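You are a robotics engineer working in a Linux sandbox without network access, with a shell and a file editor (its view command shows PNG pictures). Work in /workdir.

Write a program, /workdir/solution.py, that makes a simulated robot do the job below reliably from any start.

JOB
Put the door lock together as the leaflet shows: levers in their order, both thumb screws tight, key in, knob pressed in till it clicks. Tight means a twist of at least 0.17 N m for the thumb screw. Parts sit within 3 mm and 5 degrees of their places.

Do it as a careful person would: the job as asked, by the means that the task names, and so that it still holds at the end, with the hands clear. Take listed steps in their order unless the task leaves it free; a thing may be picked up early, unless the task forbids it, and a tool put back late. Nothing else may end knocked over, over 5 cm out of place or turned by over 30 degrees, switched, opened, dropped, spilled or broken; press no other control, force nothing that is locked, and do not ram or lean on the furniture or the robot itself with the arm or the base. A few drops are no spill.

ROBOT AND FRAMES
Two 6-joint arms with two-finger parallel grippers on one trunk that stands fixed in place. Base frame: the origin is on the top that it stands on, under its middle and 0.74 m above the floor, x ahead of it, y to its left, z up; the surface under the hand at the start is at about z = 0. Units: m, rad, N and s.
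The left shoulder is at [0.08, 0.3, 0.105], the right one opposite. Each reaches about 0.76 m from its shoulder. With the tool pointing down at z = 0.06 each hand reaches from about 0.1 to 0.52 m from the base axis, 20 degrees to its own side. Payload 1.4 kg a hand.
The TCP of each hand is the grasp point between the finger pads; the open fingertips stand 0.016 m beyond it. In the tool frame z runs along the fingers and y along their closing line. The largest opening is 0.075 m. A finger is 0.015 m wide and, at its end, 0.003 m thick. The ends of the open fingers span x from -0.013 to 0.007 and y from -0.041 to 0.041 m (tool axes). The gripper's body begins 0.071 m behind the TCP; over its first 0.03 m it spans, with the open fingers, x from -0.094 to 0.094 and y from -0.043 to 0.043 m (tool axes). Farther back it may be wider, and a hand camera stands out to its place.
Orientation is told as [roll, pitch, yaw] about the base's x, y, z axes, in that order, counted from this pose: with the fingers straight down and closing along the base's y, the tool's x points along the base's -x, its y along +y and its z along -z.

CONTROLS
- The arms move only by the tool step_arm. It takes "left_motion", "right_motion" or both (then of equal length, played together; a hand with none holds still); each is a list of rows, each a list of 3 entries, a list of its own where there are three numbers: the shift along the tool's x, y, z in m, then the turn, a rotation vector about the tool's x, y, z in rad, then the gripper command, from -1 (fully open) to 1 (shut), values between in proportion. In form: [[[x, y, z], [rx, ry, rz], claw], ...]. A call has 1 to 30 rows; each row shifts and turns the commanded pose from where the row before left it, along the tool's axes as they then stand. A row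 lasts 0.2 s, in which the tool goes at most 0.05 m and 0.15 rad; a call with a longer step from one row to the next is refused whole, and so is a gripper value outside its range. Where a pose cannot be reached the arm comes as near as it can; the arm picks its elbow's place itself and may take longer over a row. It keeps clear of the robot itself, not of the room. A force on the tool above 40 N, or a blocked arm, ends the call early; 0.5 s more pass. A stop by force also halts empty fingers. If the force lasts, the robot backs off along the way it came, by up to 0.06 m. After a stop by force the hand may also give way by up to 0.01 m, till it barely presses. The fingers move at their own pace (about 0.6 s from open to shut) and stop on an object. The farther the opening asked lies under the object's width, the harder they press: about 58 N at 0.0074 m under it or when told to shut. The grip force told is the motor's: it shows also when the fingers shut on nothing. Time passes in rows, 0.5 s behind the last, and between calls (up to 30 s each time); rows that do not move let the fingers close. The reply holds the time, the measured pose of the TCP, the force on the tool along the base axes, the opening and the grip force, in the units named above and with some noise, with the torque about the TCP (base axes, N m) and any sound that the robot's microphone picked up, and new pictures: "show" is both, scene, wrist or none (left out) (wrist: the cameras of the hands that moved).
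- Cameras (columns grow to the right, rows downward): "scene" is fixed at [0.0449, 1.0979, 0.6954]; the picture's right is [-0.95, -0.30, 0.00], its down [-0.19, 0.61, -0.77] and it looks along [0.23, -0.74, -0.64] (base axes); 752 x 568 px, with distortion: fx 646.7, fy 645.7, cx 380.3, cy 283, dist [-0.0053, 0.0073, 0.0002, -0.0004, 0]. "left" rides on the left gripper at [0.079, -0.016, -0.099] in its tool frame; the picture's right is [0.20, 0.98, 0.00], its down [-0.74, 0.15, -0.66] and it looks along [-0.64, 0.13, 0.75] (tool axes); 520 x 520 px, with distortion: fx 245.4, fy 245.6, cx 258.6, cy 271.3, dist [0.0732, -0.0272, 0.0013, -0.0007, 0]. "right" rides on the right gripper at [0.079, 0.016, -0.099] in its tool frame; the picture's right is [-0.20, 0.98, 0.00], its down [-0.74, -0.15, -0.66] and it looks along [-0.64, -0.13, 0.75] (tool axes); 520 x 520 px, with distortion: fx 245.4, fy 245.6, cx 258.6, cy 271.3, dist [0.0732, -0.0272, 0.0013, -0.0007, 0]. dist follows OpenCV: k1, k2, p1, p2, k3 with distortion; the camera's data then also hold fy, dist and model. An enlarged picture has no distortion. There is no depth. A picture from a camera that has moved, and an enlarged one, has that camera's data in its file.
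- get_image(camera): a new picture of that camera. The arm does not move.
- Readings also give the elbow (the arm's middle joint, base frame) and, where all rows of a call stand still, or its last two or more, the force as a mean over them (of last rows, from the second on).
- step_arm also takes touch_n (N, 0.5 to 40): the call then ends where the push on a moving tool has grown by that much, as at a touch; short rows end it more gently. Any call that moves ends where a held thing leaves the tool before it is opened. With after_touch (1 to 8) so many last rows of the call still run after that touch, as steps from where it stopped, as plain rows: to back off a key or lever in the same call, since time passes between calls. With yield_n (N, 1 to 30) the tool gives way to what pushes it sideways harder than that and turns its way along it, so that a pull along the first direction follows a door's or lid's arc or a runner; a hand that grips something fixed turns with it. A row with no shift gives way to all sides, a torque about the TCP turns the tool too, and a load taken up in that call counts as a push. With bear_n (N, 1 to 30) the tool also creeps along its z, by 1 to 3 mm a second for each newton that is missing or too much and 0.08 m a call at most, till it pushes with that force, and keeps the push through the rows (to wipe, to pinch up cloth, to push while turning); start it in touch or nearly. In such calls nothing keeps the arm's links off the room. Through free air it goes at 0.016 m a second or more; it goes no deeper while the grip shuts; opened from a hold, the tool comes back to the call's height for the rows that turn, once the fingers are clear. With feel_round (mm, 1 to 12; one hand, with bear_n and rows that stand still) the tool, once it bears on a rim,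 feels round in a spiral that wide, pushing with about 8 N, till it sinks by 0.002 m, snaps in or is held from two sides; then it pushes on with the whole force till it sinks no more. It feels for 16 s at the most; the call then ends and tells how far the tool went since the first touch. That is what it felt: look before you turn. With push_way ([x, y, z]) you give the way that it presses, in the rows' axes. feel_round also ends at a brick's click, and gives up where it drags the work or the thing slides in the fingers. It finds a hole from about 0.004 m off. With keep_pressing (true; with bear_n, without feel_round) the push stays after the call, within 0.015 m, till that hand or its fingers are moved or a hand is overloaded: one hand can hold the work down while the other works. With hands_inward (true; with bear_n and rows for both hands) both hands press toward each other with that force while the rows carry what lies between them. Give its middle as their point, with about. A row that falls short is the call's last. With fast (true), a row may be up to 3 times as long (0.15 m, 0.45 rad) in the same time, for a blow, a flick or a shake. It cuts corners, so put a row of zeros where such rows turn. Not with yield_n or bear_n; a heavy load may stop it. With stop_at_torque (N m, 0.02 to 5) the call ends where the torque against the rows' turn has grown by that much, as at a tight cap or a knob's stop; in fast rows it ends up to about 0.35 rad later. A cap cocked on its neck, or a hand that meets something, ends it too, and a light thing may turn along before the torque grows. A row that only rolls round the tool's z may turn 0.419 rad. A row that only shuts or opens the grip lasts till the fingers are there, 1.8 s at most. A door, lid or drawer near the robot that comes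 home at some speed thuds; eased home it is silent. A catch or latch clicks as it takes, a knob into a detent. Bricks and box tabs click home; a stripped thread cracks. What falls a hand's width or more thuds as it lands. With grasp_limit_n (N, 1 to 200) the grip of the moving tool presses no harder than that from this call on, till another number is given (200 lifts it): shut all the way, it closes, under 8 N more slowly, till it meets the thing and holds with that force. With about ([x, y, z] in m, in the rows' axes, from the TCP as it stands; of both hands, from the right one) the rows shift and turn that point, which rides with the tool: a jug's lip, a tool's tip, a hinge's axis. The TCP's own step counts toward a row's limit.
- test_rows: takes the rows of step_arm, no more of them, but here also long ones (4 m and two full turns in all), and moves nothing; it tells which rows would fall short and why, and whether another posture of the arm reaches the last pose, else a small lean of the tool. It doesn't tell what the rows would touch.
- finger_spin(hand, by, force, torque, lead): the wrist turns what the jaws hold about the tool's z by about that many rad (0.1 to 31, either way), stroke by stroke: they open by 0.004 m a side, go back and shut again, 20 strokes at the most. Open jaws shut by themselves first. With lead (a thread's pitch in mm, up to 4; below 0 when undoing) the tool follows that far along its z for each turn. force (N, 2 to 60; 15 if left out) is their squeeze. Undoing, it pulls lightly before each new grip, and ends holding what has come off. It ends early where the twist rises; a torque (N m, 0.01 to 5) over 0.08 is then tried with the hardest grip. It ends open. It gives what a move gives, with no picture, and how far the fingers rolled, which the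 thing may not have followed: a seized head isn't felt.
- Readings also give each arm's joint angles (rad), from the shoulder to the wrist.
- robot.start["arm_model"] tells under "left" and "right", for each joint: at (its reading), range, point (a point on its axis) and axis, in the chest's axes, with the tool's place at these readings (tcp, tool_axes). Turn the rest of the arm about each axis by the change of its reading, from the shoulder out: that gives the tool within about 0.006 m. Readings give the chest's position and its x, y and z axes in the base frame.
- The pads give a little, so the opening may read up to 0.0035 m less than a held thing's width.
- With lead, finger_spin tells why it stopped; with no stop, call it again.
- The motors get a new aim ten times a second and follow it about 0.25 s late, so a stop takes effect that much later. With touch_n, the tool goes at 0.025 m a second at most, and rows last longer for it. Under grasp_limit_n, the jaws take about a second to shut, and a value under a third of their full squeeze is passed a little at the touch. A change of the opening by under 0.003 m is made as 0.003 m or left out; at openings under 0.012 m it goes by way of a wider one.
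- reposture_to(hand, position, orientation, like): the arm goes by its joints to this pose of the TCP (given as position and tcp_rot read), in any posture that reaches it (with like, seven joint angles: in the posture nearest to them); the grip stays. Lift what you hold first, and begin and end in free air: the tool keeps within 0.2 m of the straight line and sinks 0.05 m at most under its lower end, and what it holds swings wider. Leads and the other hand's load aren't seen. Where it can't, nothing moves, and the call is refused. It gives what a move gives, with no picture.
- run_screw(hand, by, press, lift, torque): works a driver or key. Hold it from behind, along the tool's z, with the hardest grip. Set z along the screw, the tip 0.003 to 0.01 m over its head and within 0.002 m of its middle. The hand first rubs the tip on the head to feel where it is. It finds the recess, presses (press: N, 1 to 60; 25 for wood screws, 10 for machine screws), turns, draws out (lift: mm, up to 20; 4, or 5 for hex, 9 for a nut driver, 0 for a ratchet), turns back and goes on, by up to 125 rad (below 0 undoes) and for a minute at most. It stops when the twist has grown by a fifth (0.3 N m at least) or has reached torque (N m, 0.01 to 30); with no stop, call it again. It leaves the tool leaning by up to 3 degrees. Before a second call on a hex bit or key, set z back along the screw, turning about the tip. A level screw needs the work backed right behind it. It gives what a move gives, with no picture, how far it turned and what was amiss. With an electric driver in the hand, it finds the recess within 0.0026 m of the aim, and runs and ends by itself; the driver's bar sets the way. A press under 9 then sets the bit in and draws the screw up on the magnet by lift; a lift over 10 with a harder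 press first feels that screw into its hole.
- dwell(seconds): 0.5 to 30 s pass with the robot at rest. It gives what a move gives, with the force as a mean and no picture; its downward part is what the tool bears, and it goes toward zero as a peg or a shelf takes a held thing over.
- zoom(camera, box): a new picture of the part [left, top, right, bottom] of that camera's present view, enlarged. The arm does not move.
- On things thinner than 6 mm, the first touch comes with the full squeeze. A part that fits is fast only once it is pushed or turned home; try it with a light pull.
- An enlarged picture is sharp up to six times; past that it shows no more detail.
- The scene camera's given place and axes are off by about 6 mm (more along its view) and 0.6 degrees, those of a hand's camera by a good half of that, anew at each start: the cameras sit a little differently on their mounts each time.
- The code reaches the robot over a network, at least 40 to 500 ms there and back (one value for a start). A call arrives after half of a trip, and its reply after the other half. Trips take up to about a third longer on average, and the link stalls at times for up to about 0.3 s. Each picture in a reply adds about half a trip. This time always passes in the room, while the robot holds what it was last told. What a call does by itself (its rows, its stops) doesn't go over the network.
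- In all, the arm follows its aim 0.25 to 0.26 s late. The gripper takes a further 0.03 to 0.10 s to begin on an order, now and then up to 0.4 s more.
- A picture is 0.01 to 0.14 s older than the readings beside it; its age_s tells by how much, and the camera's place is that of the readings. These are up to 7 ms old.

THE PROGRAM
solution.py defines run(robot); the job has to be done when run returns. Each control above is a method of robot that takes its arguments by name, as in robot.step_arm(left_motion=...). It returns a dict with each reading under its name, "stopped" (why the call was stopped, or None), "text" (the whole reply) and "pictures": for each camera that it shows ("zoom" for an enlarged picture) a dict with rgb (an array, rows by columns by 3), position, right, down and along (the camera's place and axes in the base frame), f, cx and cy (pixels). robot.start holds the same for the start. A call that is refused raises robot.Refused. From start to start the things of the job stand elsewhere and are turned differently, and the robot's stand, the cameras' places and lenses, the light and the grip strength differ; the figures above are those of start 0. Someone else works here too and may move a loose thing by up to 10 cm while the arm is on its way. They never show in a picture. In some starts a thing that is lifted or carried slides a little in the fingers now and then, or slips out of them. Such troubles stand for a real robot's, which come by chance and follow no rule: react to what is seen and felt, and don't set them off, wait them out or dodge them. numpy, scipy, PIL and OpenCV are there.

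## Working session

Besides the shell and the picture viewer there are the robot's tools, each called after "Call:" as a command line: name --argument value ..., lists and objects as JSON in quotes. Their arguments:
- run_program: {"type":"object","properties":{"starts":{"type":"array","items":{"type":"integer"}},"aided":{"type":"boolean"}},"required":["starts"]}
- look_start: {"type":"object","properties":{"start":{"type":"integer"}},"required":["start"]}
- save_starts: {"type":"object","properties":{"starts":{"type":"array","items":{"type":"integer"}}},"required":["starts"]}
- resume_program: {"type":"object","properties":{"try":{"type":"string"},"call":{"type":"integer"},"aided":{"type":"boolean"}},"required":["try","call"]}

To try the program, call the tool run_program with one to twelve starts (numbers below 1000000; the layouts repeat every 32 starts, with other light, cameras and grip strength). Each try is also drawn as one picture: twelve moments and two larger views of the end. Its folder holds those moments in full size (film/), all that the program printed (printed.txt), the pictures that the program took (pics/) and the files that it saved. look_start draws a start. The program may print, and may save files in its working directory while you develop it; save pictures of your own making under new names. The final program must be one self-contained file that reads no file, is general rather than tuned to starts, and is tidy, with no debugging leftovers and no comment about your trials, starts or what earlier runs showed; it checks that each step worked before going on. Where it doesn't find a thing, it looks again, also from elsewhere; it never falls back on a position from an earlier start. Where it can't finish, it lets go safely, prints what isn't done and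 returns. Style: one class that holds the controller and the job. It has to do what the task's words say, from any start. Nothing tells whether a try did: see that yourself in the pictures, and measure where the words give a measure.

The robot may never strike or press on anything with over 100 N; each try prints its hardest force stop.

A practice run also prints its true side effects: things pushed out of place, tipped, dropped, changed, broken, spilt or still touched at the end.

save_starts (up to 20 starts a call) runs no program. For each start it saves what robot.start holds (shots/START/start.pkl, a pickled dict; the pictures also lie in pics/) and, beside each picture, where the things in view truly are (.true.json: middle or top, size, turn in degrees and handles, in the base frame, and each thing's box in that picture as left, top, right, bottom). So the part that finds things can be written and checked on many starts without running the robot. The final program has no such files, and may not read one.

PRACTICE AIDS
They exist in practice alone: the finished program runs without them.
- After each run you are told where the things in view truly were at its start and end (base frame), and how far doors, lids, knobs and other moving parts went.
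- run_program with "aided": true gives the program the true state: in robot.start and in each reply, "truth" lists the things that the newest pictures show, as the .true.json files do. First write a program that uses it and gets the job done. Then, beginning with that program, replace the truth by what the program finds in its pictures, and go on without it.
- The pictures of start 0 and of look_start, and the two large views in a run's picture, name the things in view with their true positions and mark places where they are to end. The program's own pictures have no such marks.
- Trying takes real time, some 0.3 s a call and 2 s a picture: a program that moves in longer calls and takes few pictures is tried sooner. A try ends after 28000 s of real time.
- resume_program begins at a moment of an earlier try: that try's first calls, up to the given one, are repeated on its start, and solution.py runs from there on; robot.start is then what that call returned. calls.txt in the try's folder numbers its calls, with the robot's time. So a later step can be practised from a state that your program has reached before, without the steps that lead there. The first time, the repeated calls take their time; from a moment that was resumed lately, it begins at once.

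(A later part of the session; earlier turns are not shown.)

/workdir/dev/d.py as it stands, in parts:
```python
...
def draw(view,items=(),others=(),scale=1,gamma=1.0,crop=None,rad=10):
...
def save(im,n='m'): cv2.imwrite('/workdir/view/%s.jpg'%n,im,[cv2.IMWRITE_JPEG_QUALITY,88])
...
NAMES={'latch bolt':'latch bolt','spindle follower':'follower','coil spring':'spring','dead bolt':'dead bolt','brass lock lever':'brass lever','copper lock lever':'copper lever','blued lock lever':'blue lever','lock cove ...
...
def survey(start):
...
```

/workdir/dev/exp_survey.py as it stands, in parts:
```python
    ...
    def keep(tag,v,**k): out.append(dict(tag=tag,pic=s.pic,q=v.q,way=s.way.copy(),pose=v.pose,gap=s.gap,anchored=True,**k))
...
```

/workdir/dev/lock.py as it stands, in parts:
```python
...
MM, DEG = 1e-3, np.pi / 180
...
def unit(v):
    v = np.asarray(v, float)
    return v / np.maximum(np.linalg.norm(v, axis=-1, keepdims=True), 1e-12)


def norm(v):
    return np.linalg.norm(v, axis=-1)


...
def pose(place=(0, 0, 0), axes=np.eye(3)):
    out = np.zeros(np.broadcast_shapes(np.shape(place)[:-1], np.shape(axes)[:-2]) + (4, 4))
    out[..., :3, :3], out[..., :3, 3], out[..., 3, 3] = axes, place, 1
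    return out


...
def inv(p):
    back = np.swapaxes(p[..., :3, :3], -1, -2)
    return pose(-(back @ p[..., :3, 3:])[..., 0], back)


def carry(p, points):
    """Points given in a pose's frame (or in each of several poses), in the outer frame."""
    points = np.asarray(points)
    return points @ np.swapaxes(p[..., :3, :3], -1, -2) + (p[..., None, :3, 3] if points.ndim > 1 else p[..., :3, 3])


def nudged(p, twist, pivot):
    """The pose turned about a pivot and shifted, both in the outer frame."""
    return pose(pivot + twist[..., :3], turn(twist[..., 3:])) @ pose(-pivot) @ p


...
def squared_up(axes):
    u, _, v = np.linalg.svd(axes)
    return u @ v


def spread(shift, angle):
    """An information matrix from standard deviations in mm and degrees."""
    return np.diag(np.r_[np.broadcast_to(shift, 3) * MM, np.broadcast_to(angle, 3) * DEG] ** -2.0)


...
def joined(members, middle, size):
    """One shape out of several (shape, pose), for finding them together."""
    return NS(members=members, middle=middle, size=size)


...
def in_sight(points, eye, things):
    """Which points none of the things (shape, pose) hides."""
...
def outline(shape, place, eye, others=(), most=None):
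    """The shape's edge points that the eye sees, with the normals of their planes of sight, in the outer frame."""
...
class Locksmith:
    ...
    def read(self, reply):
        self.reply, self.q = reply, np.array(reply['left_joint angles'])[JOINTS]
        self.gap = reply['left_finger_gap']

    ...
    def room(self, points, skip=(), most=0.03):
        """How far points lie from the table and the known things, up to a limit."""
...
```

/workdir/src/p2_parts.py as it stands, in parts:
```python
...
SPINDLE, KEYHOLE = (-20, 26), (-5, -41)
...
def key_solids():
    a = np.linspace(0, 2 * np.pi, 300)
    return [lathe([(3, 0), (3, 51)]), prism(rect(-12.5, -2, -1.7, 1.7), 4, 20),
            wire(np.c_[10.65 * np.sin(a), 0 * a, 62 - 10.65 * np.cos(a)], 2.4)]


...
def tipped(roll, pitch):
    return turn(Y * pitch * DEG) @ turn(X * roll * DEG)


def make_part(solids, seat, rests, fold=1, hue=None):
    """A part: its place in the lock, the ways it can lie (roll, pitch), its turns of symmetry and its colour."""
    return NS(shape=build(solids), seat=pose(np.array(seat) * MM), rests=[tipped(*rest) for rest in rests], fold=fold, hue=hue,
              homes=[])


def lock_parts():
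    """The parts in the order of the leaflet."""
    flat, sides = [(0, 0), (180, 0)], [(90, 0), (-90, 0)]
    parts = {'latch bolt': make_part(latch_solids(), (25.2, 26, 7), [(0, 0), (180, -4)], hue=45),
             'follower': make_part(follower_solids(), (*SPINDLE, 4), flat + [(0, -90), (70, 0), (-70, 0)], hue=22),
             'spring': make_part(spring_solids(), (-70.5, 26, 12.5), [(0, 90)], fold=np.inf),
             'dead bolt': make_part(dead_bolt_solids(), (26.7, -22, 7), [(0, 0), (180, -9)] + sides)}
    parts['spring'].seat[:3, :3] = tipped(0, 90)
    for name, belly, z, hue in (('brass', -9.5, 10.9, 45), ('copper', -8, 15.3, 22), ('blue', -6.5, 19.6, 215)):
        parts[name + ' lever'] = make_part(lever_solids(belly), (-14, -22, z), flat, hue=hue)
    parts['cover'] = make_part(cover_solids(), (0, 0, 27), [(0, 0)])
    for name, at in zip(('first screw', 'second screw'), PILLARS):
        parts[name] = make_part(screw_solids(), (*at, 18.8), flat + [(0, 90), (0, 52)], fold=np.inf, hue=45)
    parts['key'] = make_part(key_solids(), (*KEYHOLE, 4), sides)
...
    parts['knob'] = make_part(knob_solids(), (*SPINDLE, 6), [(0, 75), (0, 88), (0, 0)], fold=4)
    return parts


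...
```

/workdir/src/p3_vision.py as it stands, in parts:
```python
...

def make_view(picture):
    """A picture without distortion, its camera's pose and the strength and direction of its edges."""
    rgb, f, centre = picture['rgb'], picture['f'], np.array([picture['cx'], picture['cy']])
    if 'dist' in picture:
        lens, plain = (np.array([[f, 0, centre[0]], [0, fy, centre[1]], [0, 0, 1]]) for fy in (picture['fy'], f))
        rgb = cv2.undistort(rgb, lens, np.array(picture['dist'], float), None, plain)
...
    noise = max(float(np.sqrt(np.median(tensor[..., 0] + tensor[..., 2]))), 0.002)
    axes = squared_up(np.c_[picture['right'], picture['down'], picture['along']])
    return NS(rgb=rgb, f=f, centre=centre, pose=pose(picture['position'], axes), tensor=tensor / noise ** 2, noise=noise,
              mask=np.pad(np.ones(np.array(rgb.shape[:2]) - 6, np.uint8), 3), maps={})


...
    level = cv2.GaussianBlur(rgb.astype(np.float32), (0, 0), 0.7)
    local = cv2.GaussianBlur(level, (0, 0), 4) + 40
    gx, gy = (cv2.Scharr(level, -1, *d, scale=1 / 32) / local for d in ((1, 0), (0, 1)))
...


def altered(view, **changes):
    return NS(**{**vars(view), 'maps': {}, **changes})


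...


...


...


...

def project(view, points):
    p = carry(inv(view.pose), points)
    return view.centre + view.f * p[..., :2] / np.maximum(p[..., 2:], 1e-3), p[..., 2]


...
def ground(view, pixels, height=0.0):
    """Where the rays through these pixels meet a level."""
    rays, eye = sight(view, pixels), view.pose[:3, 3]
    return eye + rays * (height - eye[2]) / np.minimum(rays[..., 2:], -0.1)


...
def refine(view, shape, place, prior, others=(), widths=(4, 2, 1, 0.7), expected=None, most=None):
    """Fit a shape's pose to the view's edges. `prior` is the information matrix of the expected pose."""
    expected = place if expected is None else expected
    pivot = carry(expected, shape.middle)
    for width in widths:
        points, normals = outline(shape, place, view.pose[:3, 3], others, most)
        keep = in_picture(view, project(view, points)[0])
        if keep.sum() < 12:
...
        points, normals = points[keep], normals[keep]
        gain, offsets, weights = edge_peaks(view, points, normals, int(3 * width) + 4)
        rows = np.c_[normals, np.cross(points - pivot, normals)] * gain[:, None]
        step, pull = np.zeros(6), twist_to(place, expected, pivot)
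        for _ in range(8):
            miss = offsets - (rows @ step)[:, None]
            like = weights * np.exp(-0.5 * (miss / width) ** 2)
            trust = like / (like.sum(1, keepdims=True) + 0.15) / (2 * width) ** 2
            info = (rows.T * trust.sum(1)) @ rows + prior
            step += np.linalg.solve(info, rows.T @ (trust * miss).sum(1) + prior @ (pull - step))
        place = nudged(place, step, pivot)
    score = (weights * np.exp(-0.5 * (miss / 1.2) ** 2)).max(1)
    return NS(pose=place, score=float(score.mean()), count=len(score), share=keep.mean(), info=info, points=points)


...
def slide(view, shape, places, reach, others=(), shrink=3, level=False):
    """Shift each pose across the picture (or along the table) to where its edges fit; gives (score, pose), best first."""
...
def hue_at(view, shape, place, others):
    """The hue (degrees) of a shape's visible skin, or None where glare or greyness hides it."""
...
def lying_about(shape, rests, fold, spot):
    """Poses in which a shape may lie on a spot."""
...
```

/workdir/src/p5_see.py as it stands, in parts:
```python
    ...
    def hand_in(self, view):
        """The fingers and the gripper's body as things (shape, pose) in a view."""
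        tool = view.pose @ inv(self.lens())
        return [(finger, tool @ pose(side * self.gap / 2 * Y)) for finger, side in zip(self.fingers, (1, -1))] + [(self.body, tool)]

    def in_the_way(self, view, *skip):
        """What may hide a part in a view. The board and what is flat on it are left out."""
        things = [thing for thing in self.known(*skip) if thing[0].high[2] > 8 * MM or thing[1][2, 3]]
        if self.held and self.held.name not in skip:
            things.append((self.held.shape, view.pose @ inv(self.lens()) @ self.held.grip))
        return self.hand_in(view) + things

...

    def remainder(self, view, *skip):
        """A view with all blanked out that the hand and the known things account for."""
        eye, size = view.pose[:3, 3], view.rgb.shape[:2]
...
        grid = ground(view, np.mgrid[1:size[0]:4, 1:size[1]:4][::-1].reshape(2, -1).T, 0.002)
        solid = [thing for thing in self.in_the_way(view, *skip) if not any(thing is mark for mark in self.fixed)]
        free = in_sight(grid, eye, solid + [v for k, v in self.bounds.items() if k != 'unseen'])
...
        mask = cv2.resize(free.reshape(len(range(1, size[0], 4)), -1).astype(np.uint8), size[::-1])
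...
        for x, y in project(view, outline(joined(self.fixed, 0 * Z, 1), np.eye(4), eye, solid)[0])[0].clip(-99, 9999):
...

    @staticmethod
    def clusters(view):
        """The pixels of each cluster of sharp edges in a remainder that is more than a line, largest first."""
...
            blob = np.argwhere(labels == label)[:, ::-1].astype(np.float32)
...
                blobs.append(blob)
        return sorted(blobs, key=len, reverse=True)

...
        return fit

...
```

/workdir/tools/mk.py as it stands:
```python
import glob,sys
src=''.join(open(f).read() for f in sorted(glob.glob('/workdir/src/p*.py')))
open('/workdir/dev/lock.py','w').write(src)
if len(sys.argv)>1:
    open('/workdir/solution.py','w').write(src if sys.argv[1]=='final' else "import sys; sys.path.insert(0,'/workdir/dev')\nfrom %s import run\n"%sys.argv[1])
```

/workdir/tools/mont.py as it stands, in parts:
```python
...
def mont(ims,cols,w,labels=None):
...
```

Call:
run_program --starts '[32,33,36,42,45,49,62]' --aided true

```text
start 32: the program ran to its end; ended at 162 s after 77 calls; force stops 0; side effects: none; picture: runs/016_start32/film.png
truly, at the start (base frame, m): latch bolt middle [0.148, 0.466, 0.018], turned -70.0 degrees; spindle follower middle [0.36, 0.486, 0.027], turned 157.0 degrees; coil spring middle [0.425, 0.239, 0.018], turned -123.0 degrees; dead bolt middle [0.362, 0.665, 0.01], turned 1.0 degrees; brass lock lever middle [0.31, 0.064, 0.023], turned -90.0 degrees; blued lock lever middle [0.255, 0.064, 0.023], turned -90.0 degrees; lock cover middle [0.425, 0.035, 0.03], turned -90.0 degrees; door key middle [0.205, 0.198, 0.05], turned -90.0 degrees; thumb screw middle [0.408, 0.156, 0.025], turned 93.0 degrees; thumb screw middle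 [0.3, 0.462, 0.025], turned 45.0 degrees; door knob middle [0.335, 0.558, 0.028], turned -87.0 degrees; lock case middle [0.33, 0.25, 0.026], turned -90.0 degrees; lock parts board middle [0.33, 0.25, 0.026], turned -90.0 degrees; striped cloth middle [0.626, -0.116, 0.026], its own corners [[0.558, -0.107, 0.001], [0.621, -0.235, 0.001], [0.604, -0.209, 0.057], [0.653, 0.046, 0.001]], 18% lying open; door lock leaflet middle [0.6, 0.55, 0.133], turned -90.0 degrees
truly, at the end (base frame, m): latch bolt middle [0.148, 0.466, 0.018], turned -70.0 degrees; spindle follower middle [0.36, 0.486, 0.027], turned 157.0 degrees; coil spring middle [0.425, 0.239, 0.018], turned -123.0 degrees; dead bolt middle [0.362, 0.665, 0.01], turned 1.0 degrees; brass lock lever middle [0.31, 0.064, 0.023], turned -90.0 degrees; copper lock lever middle [0.2, 0.064, 0.023], turned -90.0 degrees; blued lock lever middle [0.255, 0.064, 0.023], turned -90.0 degrees; lock cover middle [0.425, 0.035, 0.03], turned -90.0 degrees; door key middle [0.205, 0.198, 0.05], turned -90.0 degrees; thumb screw middle [0.408, 0.156, 0.025], turned 93.0 degrees; thumb screw middle [0.3, 0.462, 0.025], turned 45.0 degrees; door knob middle [0.335, 0.558, 0.028], turned -87.0 degrees; lock case middle [0.33, 0.25, 0.026], turned -90.0 degrees; lock parts board middle [0.33, 0.25, 0.026], turned -90.0 degrees; striped cloth middle [0.626, -0.116, 0.026], its own corners [[0.558, -0.107, 0.001], [0.621, -0.235, 0.001], [0.604, -0.209, 0.057], [0.653, 0.046, 0.001]], 18% lying open
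0 8 3 2 1 | 3 1 1 1 1 1 1 - |

start 33: the program ran to its end; ended at 175 s after 79 calls; force stops 0; side effects: none; picture: runs/016_start33/film.png
truly, at the start (base frame, m): latch bolt middle [0.205, 0.369, 0.018], turned -96.0 degrees; spindle follower middle [0.334, 0.375, 0.026], turned -168.0 degrees; coil spring middle [0.371, 0.543, 0.018], turned -99.0 degrees; dead bolt middle [0.511, 0.492, 0.022], turned 76.0 degrees; brass lock lever middle [0.36, 0.064, 0.023], turned -90.0 degrees; copper lock lever middle [0.25, 0.064, 0.023], turned -90.0 degrees; blued lock lever middle [0.305, 0.064, 0.023], turned -90.0 degrees; lock cover middle [0.475, 0.035, 0.03], turned -90.0 degrees; door key middle [0.255, 0.198, 0.05], turned -90.0 degrees; thumb screw middle [0.511, 0.389, 0.025], turned -157.0 degrees; thumb screw middle [0.451, 0.394, 0.025], turned 104.0 degrees; door knob middle [0.357, 0.66, 0.02], turned -62.0 degrees; striped cloth middle [0.676, -0.116, 0.026], its own corners [[0.608, -0.107, 0.001], [0.671, -0.235, 0.001], [0.654, -0.209, 0.057], [0.703, 0.046, 0.001]], 18% lying open; lock case middle [0.38, 0.25, 0.026], turned -90.0 degrees; lock parts board middle [0.38, 0.25, 0.026], turned -90.0 degrees
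truly, at the end (base frame, m): latch bolt middle [0.205, 0.369, 0.018], turned -96.0 degrees; spindle follower middle [0.334, 0.375, 0.026], turned -168.0 degrees; coil spring middle [0.371, 0.543, 0.018], turned -99.0 degrees; dead bolt middle [0.511, 0.492, 0.022], turned 76.0 degrees; brass lock lever middle [0.36, 0.064, 0.023], turned -90.0 degrees; copper lock lever middle [0.25, 0.064, 0.023], turned -90.0 degrees; blued lock lever middle [0.305, 0.064, 0.023], turned -90.0 degrees; lock cover middle [0.475, 0.035, 0.03], turned -90.0 degrees; door key middle [0.255, 0.198, 0.05], turned -90.0 degrees; thumb screw middle [0.511, 0.389, 0.025], turned -157.0 degrees; thumb screw middle [0.451, 0.394, 0.025], turned 104.0 degrees; door knob middle [0.357, 0.66, 0.02], turned -62.0 degrees; lock case middle [0.38, 0.25, 0.026], turned -90.0 degrees; lock parts board middle [0.38, 0.25, 0.026], turned -90.0 degrees; striped cloth middle [0.676, -0.116, 0.026], its own corners [[0.608, -0.107, 0.001], [0.671, -0.235, 0.001], [0.654, -0.209, 0.057], [0.703, 0.046, 0.001]], 18% lying open
1 17 4 3 3 2 | 1 2 1 2 3 2 1 - |

start 36: the program ran to its end; ended at 170 s after 79 calls; force stops 0; side effects: none; picture: runs/016_start36/film.png
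truly, at the start (base frame, m): latch bolt middle [0.435, 0.495, 0.022], turned -90.0 degrees; spindle follower middle [0.521, 0.138, 0.01], turned 81.0 degrees; coil spring middle [0.424, 0.629, 0.018], turned -120.0 degrees; dead bolt middle [0.203, 0.6, 0.022], turned 12.0 degrees; brass lock lever middle [0.31, 0.064, 0.023], turned -90.0 degrees; copper lock lever middle [0.2, 0.064, 0.023], turned -90.0 degrees; blued lock lever middle [0.255, 0.064, 0.023], turned -90.0 degrees; lock cover middle [0.425, 0.035, 0.03], turned -90.0 degrees; door key middle [0.205, 0.198, 0.05], turned -90.0 degrees; thumb screw middle [0.265, 0.47, 0.025], turned -74.0 degrees; thumb screw middle [0.105, 0.122, 0.013], turned 122.0 degrees; door knob middle [0.302, 0.555, 0.027], turned -92.0 degrees; lock case middle [0.33, 0.25, 0.026], turned -90.0 degrees; lock parts board middle [0.33, 0.25, 0.026], turned -90.0 degrees; striped cloth middle [0.626, -0.116, 0.026], its own corners [[0.558, -0.107, 0.001], [0.621, -0.235, 0.001], [0.604, -0.209, 0.057], [0.653, 0.046, 0.001]], 18% lying open; door lock leaflet middle [0.607, 0.544, 0.133], turned -89.0 degrees
truly, at the end (base frame, m): latch bolt middle [0.435, 0.495, 0.022], turned -90.0 degrees; spindle follower middle [0.521, 0.138, 0.01], turned 81.0 degrees; coil spring middle [0.424, 0.629, 0.018], turned -120.0 degrees; dead bolt middle [0.203, 0.6, 0.022], turned 12.0 degrees; brass lock lever middle [0.31, 0.064, 0.023], turned -90.0 degrees; copper lock lever middle [0.2, 0.064, 0.023], turned -90.0 degrees; blued lock lever middle [0.255, 0.064, 0.023], turned -90.0 degrees; lock cover middle [0.425, 0.035, 0.03], turned -90.0 degrees; door key middle [0.205, 0.198, 0.05], turned -90.0 degrees; thumb screw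 middle [0.265, 0.47, 0.025], turned -74.0 degrees; thumb screw middle [0.105, 0.122, 0.013], turned 122.0 degrees; door knob middle [0.302, 0.555, 0.027], turned -92.0 degrees; lock case middle [0.33, 0.25, 0.026], turned -90.0 degrees; lock parts board middle [0.33, 0.25, 0.026], turned -90.0 degrees; striped cloth middle [0.626, -0.116, 0.026], its own corners [[0.558, -0.107, 0.001], [0.621, -0.235, 0.001], [0.604, -0.209, 0.057], [0.653, 0.046, 0.001]], 18% lying open
0 4 4 0 2 | 2 1 1 0 2 1 0 - |

start 42: the program ran to its end; ended at 166 s after 77 calls; force stops 0; side effects: none; picture: runs/016_start42/film.png
truly, at the start (base frame, m): latch bolt middle [0.455, 0.365, 0.022], turned 82.0 degrees; spindle follower middle [0.41, 0.667, 0.014], turned -51.0 degrees; coil spring middle [0.534, 0.271, 0.006], turned 20.0 degrees; dead bolt middle [0.202, 0.451, 0.022], turned 18.0 degrees; brass lock lever middle [0.31, 0.064, 0.023], turned -90.0 degrees; copper lock lever middle [0.2, 0.064, 0.023], turned -90.0 degrees; blued lock lever middle [0.255, 0.064, 0.023], turned -90.0 degrees; lock cover middle [0.425, 0.035, 0.03], turned -90.0 degrees; door key middle [0.205, 0.198, 0.05], turned -90.0 degrees; thumb screw middle [0.205, 0.534, 0.025], turned 92.0 degrees; thumb screw middle [0.522, 0.145, 0.011], turned 98.0 degrees; door knob middle [0.311, 0.616, 0.027], turned 43.0 degrees; lock case middle [0.33, 0.25, 0.026], turned -90.0 degrees; lock parts board middle [0.33, 0.25, 0.026], turned -90.0 degrees; striped cloth middle [0.626, -0.116, 0.026], its own corners [[0.558, -0.107, 0.001], [0.621, -0.235, 0.001], [0.604, -0.209, 0.057], [0.653, 0.046, 0.001]], 18% lying open; door lock leaflet middle [0.6, 0.55, 0.133], turned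 -90.0 degrees
truly, at the end (base frame, m): latch bolt middle [0.455, 0.365, 0.022], turned 82.0 degrees; spindle follower middle [0.41, 0.667, 0.014], turned -51.0 degrees; coil spring middle [0.534, 0.271, 0.006], turned 20.0 degrees; dead bolt middle [0.202, 0.451, 0.022], turned 18.0 degrees; brass lock lever middle [0.31, 0.064, 0.023], turned -90.0 degrees; copper lock lever middle [0.2, 0.064, 0.023], turned -90.0 degrees; blued lock lever middle [0.255, 0.064, 0.023], turned -90.0 degrees; lock cover middle [0.425, 0.035, 0.03], turned -90.0 degrees; thumb screw middle [0.205, 0.534, 0.025], turned 92.0 degrees; thumb screw middle [0.522, 0.145, 0.011], turned 98.0 degrees; door knob middle [0.311, 0.616, 0.027], turned 43.0 degrees; lock case middle [0.33, 0.25, 0.026], turned -90.0 degrees; lock parts board middle [0.33, 0.25, 0.026], turned -90.0 degrees; striped cloth middle [0.626, -0.116, 0.026], its own corners [[0.558, -0.107, 0.001], [0.621, -0.235, 0.001], [0.604, -0.209, 0.057], [0.653, 0.046, 0.001]], 18% lying open
1 5 5 2 2 | 2 2 1 1 2 1 4 - |

start 45: the program ran to its end; ended at 195 s after 79 calls; force stops 0; side effects: none; picture: runs/016_start45/film.png
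truly, at the start (base frame, m): latch bolt middle [0.435, 0.495, 0.022], turned -90.0 degrees; spindle follower middle [0.133, 0.323, 0.01], turned -54.0 degrees; coil spring middle [0.39, 0.389, 0.018], turned 142.0 degrees; dead bolt middle [0.32, 0.672, 0.017], turned 18.0 degrees; brass lock lever middle [0.31, 0.064, 0.023], turned -90.0 degrees; blued lock lever middle [0.255, 0.064, 0.023], turned -90.0 degrees; lock cover middle [0.425, 0.035, 0.03], turned -90.0 degrees; door key middle [0.205, 0.198, 0.05], turned -90.0 degrees; thumb screw middle [0.45, 0.226, 0.025], turned -139.0 degrees; thumb screw middle [0.247, 0.394, 0.025], turned -177.0 degrees; door knob middle [0.323, 0.569, 0.027], turned -51.0 degrees; lock case middle [0.33, 0.25, 0.026], turned -90.0 degrees; lock parts board middle [0.33, 0.25, 0.026], turned -90.0 degrees; striped cloth middle [0.626, -0.116, 0.026], its own corners [[0.558, -0.107, 0.001], [0.621, -0.235, 0.001], [0.604, -0.209, 0.057], [0.653, 0.046, 0.001]], 18% lying open; door lock leaflet middle [0.612, 0.578, 0.133], turned -90.0 degrees
truly, at the end (base frame, m): latch bolt middle [0.435, 0.495, 0.022], turned -90.0 degrees; spindle follower middle [0.133, 0.323, 0.01], turned -54.0 degrees; coil spring middle [0.39, 0.389, 0.018], turned 142.0 degrees; dead bolt middle [0.32, 0.672, 0.017], turned 18.0 degrees; brass lock lever middle [0.31, 0.064, 0.023], turned -90.0 degrees; copper lock lever middle [0.2, 0.064, 0.023], turned -90.0 degrees; blued lock lever middle [0.255, 0.064, 0.023], turned -90.0 degrees; lock cover middle [0.425, 0.035, 0.03], turned -90.0 degrees; door key middle [0.205, 0.198, 0.05], turned -90.0 degrees; thumb screw middle [0.45, 0.226, 0.025], turned -139.0 degrees; thumb screw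 middle [0.247, 0.394, 0.025], turned -177.0 degrees; door knob middle [0.323, 0.569, 0.027], turned -51.0 degrees; lock case middle [0.33, 0.25, 0.026], turned -90.0 degrees; lock parts board middle [0.33, 0.25, 0.026], turned -90.0 degrees; striped cloth middle [0.626, -0.116, 0.026], its own corners [[0.558, -0.107, 0.001], [0.621, -0.235, 0.001], [0.604, -0.209, 0.057], [0.653, 0.046, 0.001]], 18% lying open
0 7 5 1 3 | 2 1 1 1 2 2 1 1 |

start 49: the program ran to its end; ended at 169 s after 79 calls; force stops 0; side effects: none; picture: runs/016_start49/film.png
truly, at the start (base frame, m): latch bolt middle [0.435, 0.495, 0.022], turned -90.0 degrees; spindle follower middle [0.415, 0.332, 0.026], turned -98.0 degrees; coil spring middle [0.31, 0.362, 0.018], turned 23.0 degrees; dead bolt middle [0.283, 0.45, 0.022], turned -91.0 degrees; brass lock lever middle [0.31, 0.064, 0.023], turned -90.0 degrees; copper lock lever middle [0.2, 0.064, 0.023], turned -90.0 degrees; lock cover middle [0.425, 0.035, 0.03], turned -90.0 degrees; door key middle [0.205, 0.198, 0.05], turned -90.0 degrees; thumb screw middle [0.206, 0.245, 0.025], turned 124.0 degrees; thumb screw middle [0.506, 0.306, 0.009], turned 54.0 degrees; door knob middle [0.281, 0.651, 0.024], turned -4.0 degrees; lock case middle [0.33, 0.25, 0.026], turned -90.0 degrees; lock parts board middle [0.33, 0.25, 0.026], turned -90.0 degrees; striped cloth middle [0.626, -0.116, 0.026], its own corners [[0.558, -0.107, 0.001], [0.621, -0.235, 0.001], [0.604, -0.209, 0.057], [0.653, 0.046, 0.001]], 18% lying open; door lock leaflet middle [0.614, 0.55, 0.133], turned -91.0 degrees
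truly, at the end (base frame, m): latch bolt middle [0.435, 0.495, 0.022], turned -90.0 degrees; spindle follower middle [0.415, 0.332, 0.026], turned -98.0 degrees; coil spring middle [0.31, 0.362, 0.018], turned 23.0 degrees; dead bolt middle [0.283, 0.45, 0.022], turned -91.0 degrees; brass lock lever middle [0.31, 0.064, 0.023], turned -90.0 degrees; copper lock lever middle [0.2, 0.064, 0.023], turned -90.0 degrees; blued lock lever middle [0.255, 0.064, 0.023], turned -90.0 degrees; lock cover middle [0.425, 0.035, 0.03], turned -90.0 degrees; door key middle [0.205, 0.198, 0.05], turned -90.0 degrees; thumb screw middle [0.206, 0.245, 0.025], turned 124.0 degrees; thumb screw middle [0.506, 0.306, 0.009], turned 54.0 degrees; door knob middle [0.281, 0.651, 0.024], turned -4.0 degrees; lock case middle [0.33, 0.25, 0.026], turned -90.0 degrees; lock parts board middle [0.33, 0.25, 0.026], turned -90.0 degrees; striped cloth middle [0.626, -0.116, 0.026], its own corners [[0.558, -0.107, 0.001], [0.621, -0.235, 0.001], [0.604, -0.209, 0.057], [0.653, 0.046, 0.001]], 18% lying open
0 4 6 2 4 | 3 1 2 1 1 2 1 1 |

start 62: the program ran to its end; ended at 159 s after 78 calls; force stops 0; side effects: none; picture: runs/016_start62/film.png
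truly, at the start (base frame, m): latch bolt middle [0.408, 0.466, 0.022], turned 129.0 degrees; spindle follower middle [0.353, 0.69, 0.014], turned -131.0 degrees; coil spring middle [0.449, 0.273, 0.018], turned 110.0 degrees; dead bolt middle [0.305, 0.442, 0.022], turned 95.0 degrees; brass lock lever middle [0.31, 0.064, 0.023], turned -90.0 degrees; blued lock lever middle [0.255, 0.064, 0.023], turned -90.0 degrees; lock cover middle [0.425, 0.035, 0.03], turned -90.0 degrees; door key middle [0.205, 0.198, 0.05], turned -90.0 degrees; thumb screw middle [0.137, 0.476, 0.011], turned 94.0 degrees; thumb screw middle [0.151, 0.365, 0.013], turned -36.0 degrees; door knob middle [0.319, 0.572, 0.027], turned -56.0 degrees; lock case middle [0.33, 0.25, 0.026], turned -90.0 degrees; lock parts board middle [0.33, 0.25, 0.026], turned -90.0 degrees; striped cloth middle [0.626, -0.116, 0.026], its own corners [[0.558, -0.107, 0.001], [0.621, -0.235, 0.001], [0.604, -0.209, 0.057], [0.653, 0.046, 0.001]], 18% lying open; door lock leaflet middle [0.616, 0.545, 0.133], turned -90.0 degrees
truly, at the end (base frame, m): latch bolt middle [0.408, 0.466, 0.022], turned 129.0 degrees; spindle follower middle [0.353, 0.69, 0.014], turned -131.0 degrees; coil spring middle [0.449, 0.273, 0.018], turned 110.0 degrees; dead bolt middle [0.305, 0.442, 0.022], turned 95.0 degrees; brass lock lever middle [0.31, 0.064, 0.023], turned -90.0 degrees; copper lock lever middle [0.2, 0.064, 0.023], turned -90.0 degrees; blued lock lever middle [0.255, 0.064, 0.023], turned -90.0 degrees; lock cover middle [0.425, 0.035, 0.03], turned -90.0 degrees; door key middle [0.205, 0.198, 0.05], turned -90.0 degrees; thumb screw middle [0.137, 0.476, 0.011], turned 94.0 degrees; thumb screw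 middle [0.151, 0.365, 0.013], turned -36.0 degrees; door knob middle [0.319, 0.572, 0.027], turned -56.0 degrees; lock case middle [0.33, 0.25, 0.026], turned -90.0 degrees; lock parts board middle [0.33, 0.25, 0.026], turned -90.0 degrees; striped cloth middle [0.626, -0.116, 0.026], its own corners [[0.558, -0.107, 0.001], [0.621, -0.235, 0.001], [0.604, -0.209, 0.057], [0.653, 0.046, 0.001]], 18% lying open
1 9 12 0 4 | 3 1 1 2 2 1 1 2 |
```

```bash
cd /workdir
python - <<'E'
p=open('src/p3_vision.py').read()
a=p.index('def make_view'); b=p.index('def project')
p=p[:a]+'''def make_view(picture):
    """A picture without distortion, its camera's pose and the strength and direction of its edges."""
    rgb, f, centre = picture['rgb'], picture['f'], np.array([picture['cx'], picture['cy']])
    if 'dist' in picture:
        lens, plain = (np.array([[f, 0, centre[0]], [0, fy, centre[1]], [0, 0, 1]]) for fy in (picture['fy'], f))
        rgb = cv2.undistort(rgb, lens, np.array(picture['dist'], float), None, plain)
    tensor = edge_tensor(rgb)
    noise = max(float(np.sqrt(np.median(tensor[..., 0] + tensor[..., 2]))), 0.002)
    axes = squared_up(np.c_[picture['right'], picture['down'], picture['along']])
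    return NS(rgb=rgb, f=f, centre=centre, pose=pose(picture['position'], axes), tensor=tensor / noise ** 2, noise=noise,
              mask=np.pad(np.ones(np.array(rgb.shape[:2]) - 6, np.uint8), 3), maps={})


def edge_tensor(rgb):
    level = cv2.GaussianBlur(rgb.astype(np.float32), (0, 0), 0.7)
    local = cv2.GaussianBlur(level, (0, 0), 4) + 40
    gx, gy = (cv2.Scharr(level, -1, *d, scale=1 / 32) / local for d in ((1, 0), (0, 1)))
    return np.dstack([(gx * gx).mean(2), (gx * gy).mean(2), (gy * gy).mean(2)])


def altered(view, **changes):
    return NS(**{**vars(view), 'maps': {}, **changes})


def px_per_mm(view, point):
    return view.f * MM / max(project(view, point)[1], 0.05)


def disc(width):
    return cv2.getStructuringElement(cv2.MORPH_ELLIPSE, (int(width) | 1,) * 2)


def sharp(view):
    """Which pixels lie on a sharp edge."""
    return (view.tensor[..., 0] + view.tensor[..., 2] > max(0.03 / view.noise, 4.5) ** 2).astype(np.uint8)


def coiled(view, point):
    """A view that shows only the patches full of fine edges, as a coil spring makes them."""
    scale = px_per_mm(view, point)
    patches = cv2.morphologyEx(cv2.morphologyEx(sharp(view), cv2.MORPH_CLOSE, disc(2.4 * scale)), cv2.MORPH_OPEN, disc(5 * scale))
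    return altered(view, tensor=edge_tensor(cv2.GaussianBlur(100 + 100 * patches, (0, 0), 0.4 * scale)[..., None].repeat(3, 2)) / view.noise ** 2)


'''+p[b:]
p=p.replace("return NS(pose=place, score=0.0, count=0, share=0.0, info=prior)","return NS(pose=place, score=0.0, count=0, share=0.0, info=prior, points=points)")
p=p.replace("share=keep.mean(), info=info)","share=keep.mean(), info=info, points=points)")
open('src/p3_vision.py','w').write(p)
p=open('src/p2_parts.py').read()
p=p.replace("make_part(key_solids(), (*KEYHOLE, 4), [(0, 0)] + sides)","make_part(key_solids(), (*KEYHOLE, 4), sides)")
p=p.replace("[(0, 90), (0, 0)], fold=np.inf)","[(0, 90)], fold=np.inf)")
open('src/p2_parts.py','w').write(p)
p=open('src/p5_see.py').read()
p=p[:p.index('    def remainder')]+'''    def remainder(self, view, *skip):
        """A view with all blanked out that the hand and the known things account for."""
        eye, size = view.pose[:3, 3], view.rgb.shape[:2]
        scale = px_per_mm(view, ground(view, np.array(size[::-1]) / 2))
        grid = ground(view, np.mgrid[1:size[0]:4, 1:size[1]:4][::-1].reshape(2, -1).T, 0.002)
        solid = [thing for thing in self.in_the_way(view, *skip) if not any(thing is mark for mark in self.fixed)]
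        free = in_sight(grid, eye, solid + [v for k, v in self.bounds.items() if k != 'unseen'])
        free &= (norm(grid - self.bounds['shoulder'][1][:3, 3]) < 0.66) & (unit(eye - grid)[:, 2] > 0.4)
        mask = cv2.resize(free.reshape(len(range(1, size[0], 4)), -1).astype(np.uint8), size[::-1])
        mask = cv2.erode(mask, disc(3 * scale + 5)) & view.mask
        for x, y in project(view, outline(joined(self.fixed, 0 * Z, 1), np.eye(4), eye, solid)[0])[0].clip(-99, 9999):
            cv2.circle(mask, (int(x), int(y)), int(1.6 * scale + 2), 0, -1)
        return altered(view, mask=mask, tensor=view.tensor * mask[..., None], scale=scale, whole=view)

    @staticmethod
    def clusters(view):
        """The pixels of each cluster of sharp edges in a remainder that is more than a line, largest first."""
        strong, blobs = sharp(view), []
        labels = ndimage.label(cv2.dilate(strong, disc(7 * view.scale)))[0] * strong
        for label in np.flatnonzero(np.bincount(labels.ravel())[1:] > 50 * view.scale) + 1:
            tensors = view.tensor[labels == label]
            xx, xy, yy = (tensors / (tensors[:, :1] + tensors[:, 2:])).mean(0)
            blob = np.argwhere(labels == label)[:, ::-1].astype(np.float32)
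            if min(cv2.minAreaRect(blob)[1]) > 6 * view.scale and np.hypot(xx - yy, 2 * xy) < 0.85:
                blobs.append(blob)
        return sorted(blobs, key=len, reverse=True)

    def judge(self, view, name, place, prior, widths):
        """Fit a part to a view (widths in mm); its merit tells how well the edges of both account for each other."""
        shape = self.parts[name].shape
        scale = px_per_mm(view, carry(place, shape.middle))
        fit = refine(view, shape, place, prior, view.others, np.maximum(scale * np.array(widths), 0.7))
        fit.merit = fit.bulk = 0.0
        if fit.count and len(view.sharp):
            near = cKDTree(project(view, carry(fit.pose, shape.skin[::1 + len(shape.skin) // 400]))[0]).query(view.sharp)[0] < 7 * scale
            met = cKDTree(project(view, fit.points)[0]).query(view.sharp)[0] < scale + 2
            fit.merit, fit.bulk = fit.score * (fit.share * (met & near).sum() / (near.sum() + 3)) ** 0.5, met.sum() / scale
        return fit

    def triangulate(self, views, name, place):
        """Fit a part to each of some views in turn, each fit being what the next one expects."""
        prior, fits, shape = spread((8, 8, 5), 9), [], self.parts[name].shape
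        for view, widths in zip([*views, views[0]], [(2.5, 1.3, 0.6)] + [(3, 1.6, 0.8, 0.4, 0.25)] * (len(views) - 1) + [(1.3, 0.6, 0.25)]):
            fits.append(self.judge(view, name, place, prior, widths))
            place, prior = fits[-1].pose, np.linalg.inv(3 * np.linalg.inv(fits[-1].info) + np.linalg.inv(spread(0.7, 0.3)))
        afloat = max(self.room(carry(place, shape.skin), views[0].skip).min() - 2.5 * MM, 0)
        merits = np.array([fit.merit for fit in fits[1:]])
        merit = (merits.mean() + merits.min()) / 2 * np.exp(-afloat / 0.012)
        return NS(name=name, pose=place, merit=merit, worth=merit * sum(fit.bulk for fit in fits[1:]) ** 0.2, fits=fits[1:])

    def identify(self, views, spot, names):
        """Fits of the named parts to what some views show round a spot, the best first."""
        plain, found, rng = [self.remainder(view, *names) for view in views], [], np.random.default_rng(0)
        shown = {name: [coiled(view, spot) for view in plain] if name == 'spring' else plain for name in names}
        for view in {id(view): view for each in shown.values() for view in each}.values():
            view.skip, view.others, view.sharp = names, self.in_the_way(view, *names), np.argwhere(sharp(view))[::5, ::-1]
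        for k, view in enumerate(plain):
            blobs = self.clusters(view)
            if not blobs:
                continue
            blob = min(blobs, key=lambda each: (norm(each - project(view, spot)[0]).min() + 12 * view.scale) / len(each) ** 0.5)
            points = ground(view, blob, spot[2])
            middle, span = (points.min(0) + points.max(0)) / 2, norm(np.ptp(points, axis=0))
            middle[2] = 0.014 - self.room(np.r_[middle[:2], 0.012][None], names)[0]
            for name in names:
                part, turns = self.parts[name], shown[name][k:] + shown[name][:k]
                reach, shrink = min(abs(span - 0.9 * part.shape.size) / 2 + 0.014, 0.07), int(np.clip(2.6 * view.scale, 3, 8))
                starts = [place for guesses in lying_about(part.shape, part.rests, part.fold, middle) if span > 0.4 * part.shape.size
                          for _, place in slide(turns[0], part.shape, guesses, reach, view.others, shrink, level=True)[:2]]
                starts += [home for home in part.homes if norm(home[:2, 3] - spot[:2]) < 0.07]
                found += [(self.judge(turns[0], name, start, spread((10, 10, 5), 8), (3.5, 2, 1, 0.5)), name, turns) for start in starts]
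        found.sort(key=lambda each: -each[0].merit * each[0].bulk ** 0.2)
        fits = sorted((self.triangulate(turns, name, fit.pose) for fit, name, turns in found[:10]), key=lambda fit: -fit.worth)
        for trial in range(24 * bool(fits)):
            best = fits[min(trial % 3 // 2, len(fits) - 1)]
            shape, turns = self.parts[best.name].shape, shown[best.name][::(-1) ** trial]
            guesses = nudged(best.pose, rng.normal(size=(6, 6)) * (0, 0, 0.004, 0.2, 0.2, 0.003 / shape.size), carry(best.pose, shape.middle))
            start = slide(turns[0], shape, guesses, 0.008, turns[0].others, 4, level=True)[0][1]
            fits = sorted(fits + [self.triangulate(turns, best.name, start)], key=lambda fit: -fit.worth)
        return fits
'''
open('src/p5_see.py','w').write(p)
p=open('src/p2_parts.py').read()
p=p.replace("fold=fold, hue=hue)","fold=fold, hue=hue,\n              homes=[])")
p=p.replace("    parts['knob'] =","    parts['key'].homes = [pose((0.056, -0.125, 0), tipped(roll, pitch)) for roll in (-2, 2) for pitch in (-4, 2)]\n    parts['knob'] =")
open('src/p2_parts.py','w').write(p)
E
python tools/mk.py; cat > tools/t_id.py <<'E'
import os; os.environ['OMP_NUM_THREADS']=os.environ['OPENBLAS_NUM_THREADS']='1'
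import sys; sys.path.insert(0,'/workdir/dev')
from d import *
from multiprocessing import Pool
cv2.setNumThreads(1)
only=[a for a in sys.argv[1:] if not a.isdigit()]
def one(st):
    D=survey(st); s=D.s; out=[]; C=[v for v in D.views if v.tag=='close']
    for V in zip(C[::2],C[1::2]):
        v=V[0]; name=NAMES[v.thing['name']]
        if only and not any(o in name for o in only): continue
        c=carry(D.W,v.thing['centre']); s.gap=v.gap; t=time.time()
        F=s.identify(V,np.r_[c[:2]+.004,.01],[n for n in s.parts if n!='second screw'])
        if not F: out.append((st,name,'NOFIT',np.hstack([draw(v) for v in V]),None)); continue
        f=F[0]; sh=s.parts[f.name].shape; d=(carry(f.pose,sh.middle)-c)*1e3
        im=np.hstack([cv2.resize(draw(v,[(sh,f.pose)],scale=2,rad=22,crop=90),(300,300),interpolation=cv2.INTER_AREA) for v in V])
        g=next((g for g in F if g.name!=f.name),NS(name='-',merit=0,worth=0)); tilt=np.degrees(np.arccos(f.pose[2,2])); dt=tilt-(v.thing['tilt'] if name!='spring' else 90)
        dy=(np.degrees(np.arctan2(f.pose[1,0],f.pose[0,0]))-(v.thing['yaw']+90)+180)%360-180
        good=f.name==name and norm(d)<6 and abs(dt)<8 and (abs(dy)<6 or name in('spring','first screw','knob') or tilt>30)
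        out.append((st,name,'ok' if good else 'BAD',im,(f.name,round(f.merit,2),g.name,round(g.merit,2),d.round(),round(dt),round(dy)),f.merit,g.worth/f.worth,d,hue_at(v,sh,f.pose,s.hand_in(v)),time.time()-t,dt))
    return out
if __name__=='__main__':
    R=sum(Pool(2).map(one,[int(a) for a in sys.argv[1:] if a.isdigit()] or [32,33,36,42,45,49,62],1),[])
    bad=[r for r in R if r[2]!='ok']
    for r in bad: print(r[:3],r[4])
    for n in NAMES.values():
        G=[r for r in R if r[1]==n and r[2]=='ok']
        if G: print(n,len(G),'merit',np.percentile([r[5] for r in G],(0,50)),'next',np.percentile([r[6] for r in G],(50,100)),'err',np.abs([r[7] for r in G]).max(0).round(1),'tilt %.0f'%max(abs(r[10]) for r in G),'hue',[r[8] and int(r[8]) for r in G] if 'lever' in n else '','t %.0f'%np.mean([r[9] for r in G]))
    show=(bad or R)[:12]; save(mont([r[3] for r in show],3,500,['%d %s'%r[:2] for r in show]))
E
time python tools/t_id.py 2>&1 | sed 's/np.float64//g;s/array//g'
```

```text
(36, 'follower', 'BAD') ('follower', (0.21), 'first screw', (0.07), ([-2.,  3., -6.]), -2, 2)
(36, 'brass lever', 'BAD') ('blue lever', (0.51), 'brass lever', (0.5), ([  2., -55.,   0.]), 0, 0)
(42, 'spring', 'BAD') ('spring', (0.09), 'follower', (0.04), ([13., -7., 14.]), -20, -170)
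(42, 'key', 'BAD') ('blue lever', (0.35), 'copper lever', (0.34), ([134.,  50., -27.]), -3, 0)
(45, 'spring', 'BAD') ('spring', (0.21), 'follower', (0.06), ([-0., -0.,  0.]), -19, 13)
(45, 'follower', 'BAD') ('blue lever', (0.07), 'follower', (0.06), ([-30.,   8.,  26.]), 69, -27)
(45, 'key', 'BAD') ('copper lever', (0.29), 'blue lever', (0.28), ([136.,  -5., -27.]), -4, 0)
(49, 'first screw', 'BAD') ('dead bolt', (0.12), 'first screw', (0.08), ([-4., -0.,  2.]), 0, -156)
(49, 'key', 'BAD') ('first screw', (0.5), 'key', (0.37), ([-47.,   1., -26.]), -4, 27)
latch bolt 7 merit [0.45 0.56] next [0.14 0.28] err [2.4 0.6 2. ] tilt 1 hue  t 7
follower 5 merit [0.5  0.54] next [0.14 0.25] err [1.4 2.  5.4] tilt 0 hue  t 6
spring 5 merit [0.24 0.26] next [0.43 0.51] err [1.3 0.7 3.1] tilt 6 hue  t 3
dead bolt 7 merit [0.45 0.57] next [0.27 0.64] err [1.8 2.9 1.9] tilt 2 hue  t 6
brass lever 6 merit [0.48 0.56] next [0.88 0.9 ] err [1.  1.  1.7] tilt 1 hue [40, 38, 36, 40, 34, 42] t 7
copper lever 7 merit [0.48 0.55] next [0.9  0.92] err [1.4 1.  1.5] tilt 1 hue [22, 24, 22, 22, 22, 22, 22] t 6
blue lever 7 merit [0.51 0.58] next [0.92 0.93] err [1.1 1.5 0.9] tilt 1 hue [216, 212, 214, 214, 214, 216, 216] t 7
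cover 7 merit [0.53 0.6 ] next [0.32 0.4 ] err [1.5 2.1 1.8] tilt 1 hue  t 7
key 4 merit [0.34 0.37] next [0.2  0.62] err [4.5 2.4 1. ] tilt 7 hue  t 6
first screw 13 merit [0.35 0.43] next [0.   0.82] err [1.2 1.5 1.7] tilt 1 hue  t 4
knob 7 merit [0.38 0.44] next [0.25 0.59] err [4.  3.6 2. ] tilt 2 hue  t 7
real	4m38.351s
user	8m8.124s
sys	0m1.728s
```

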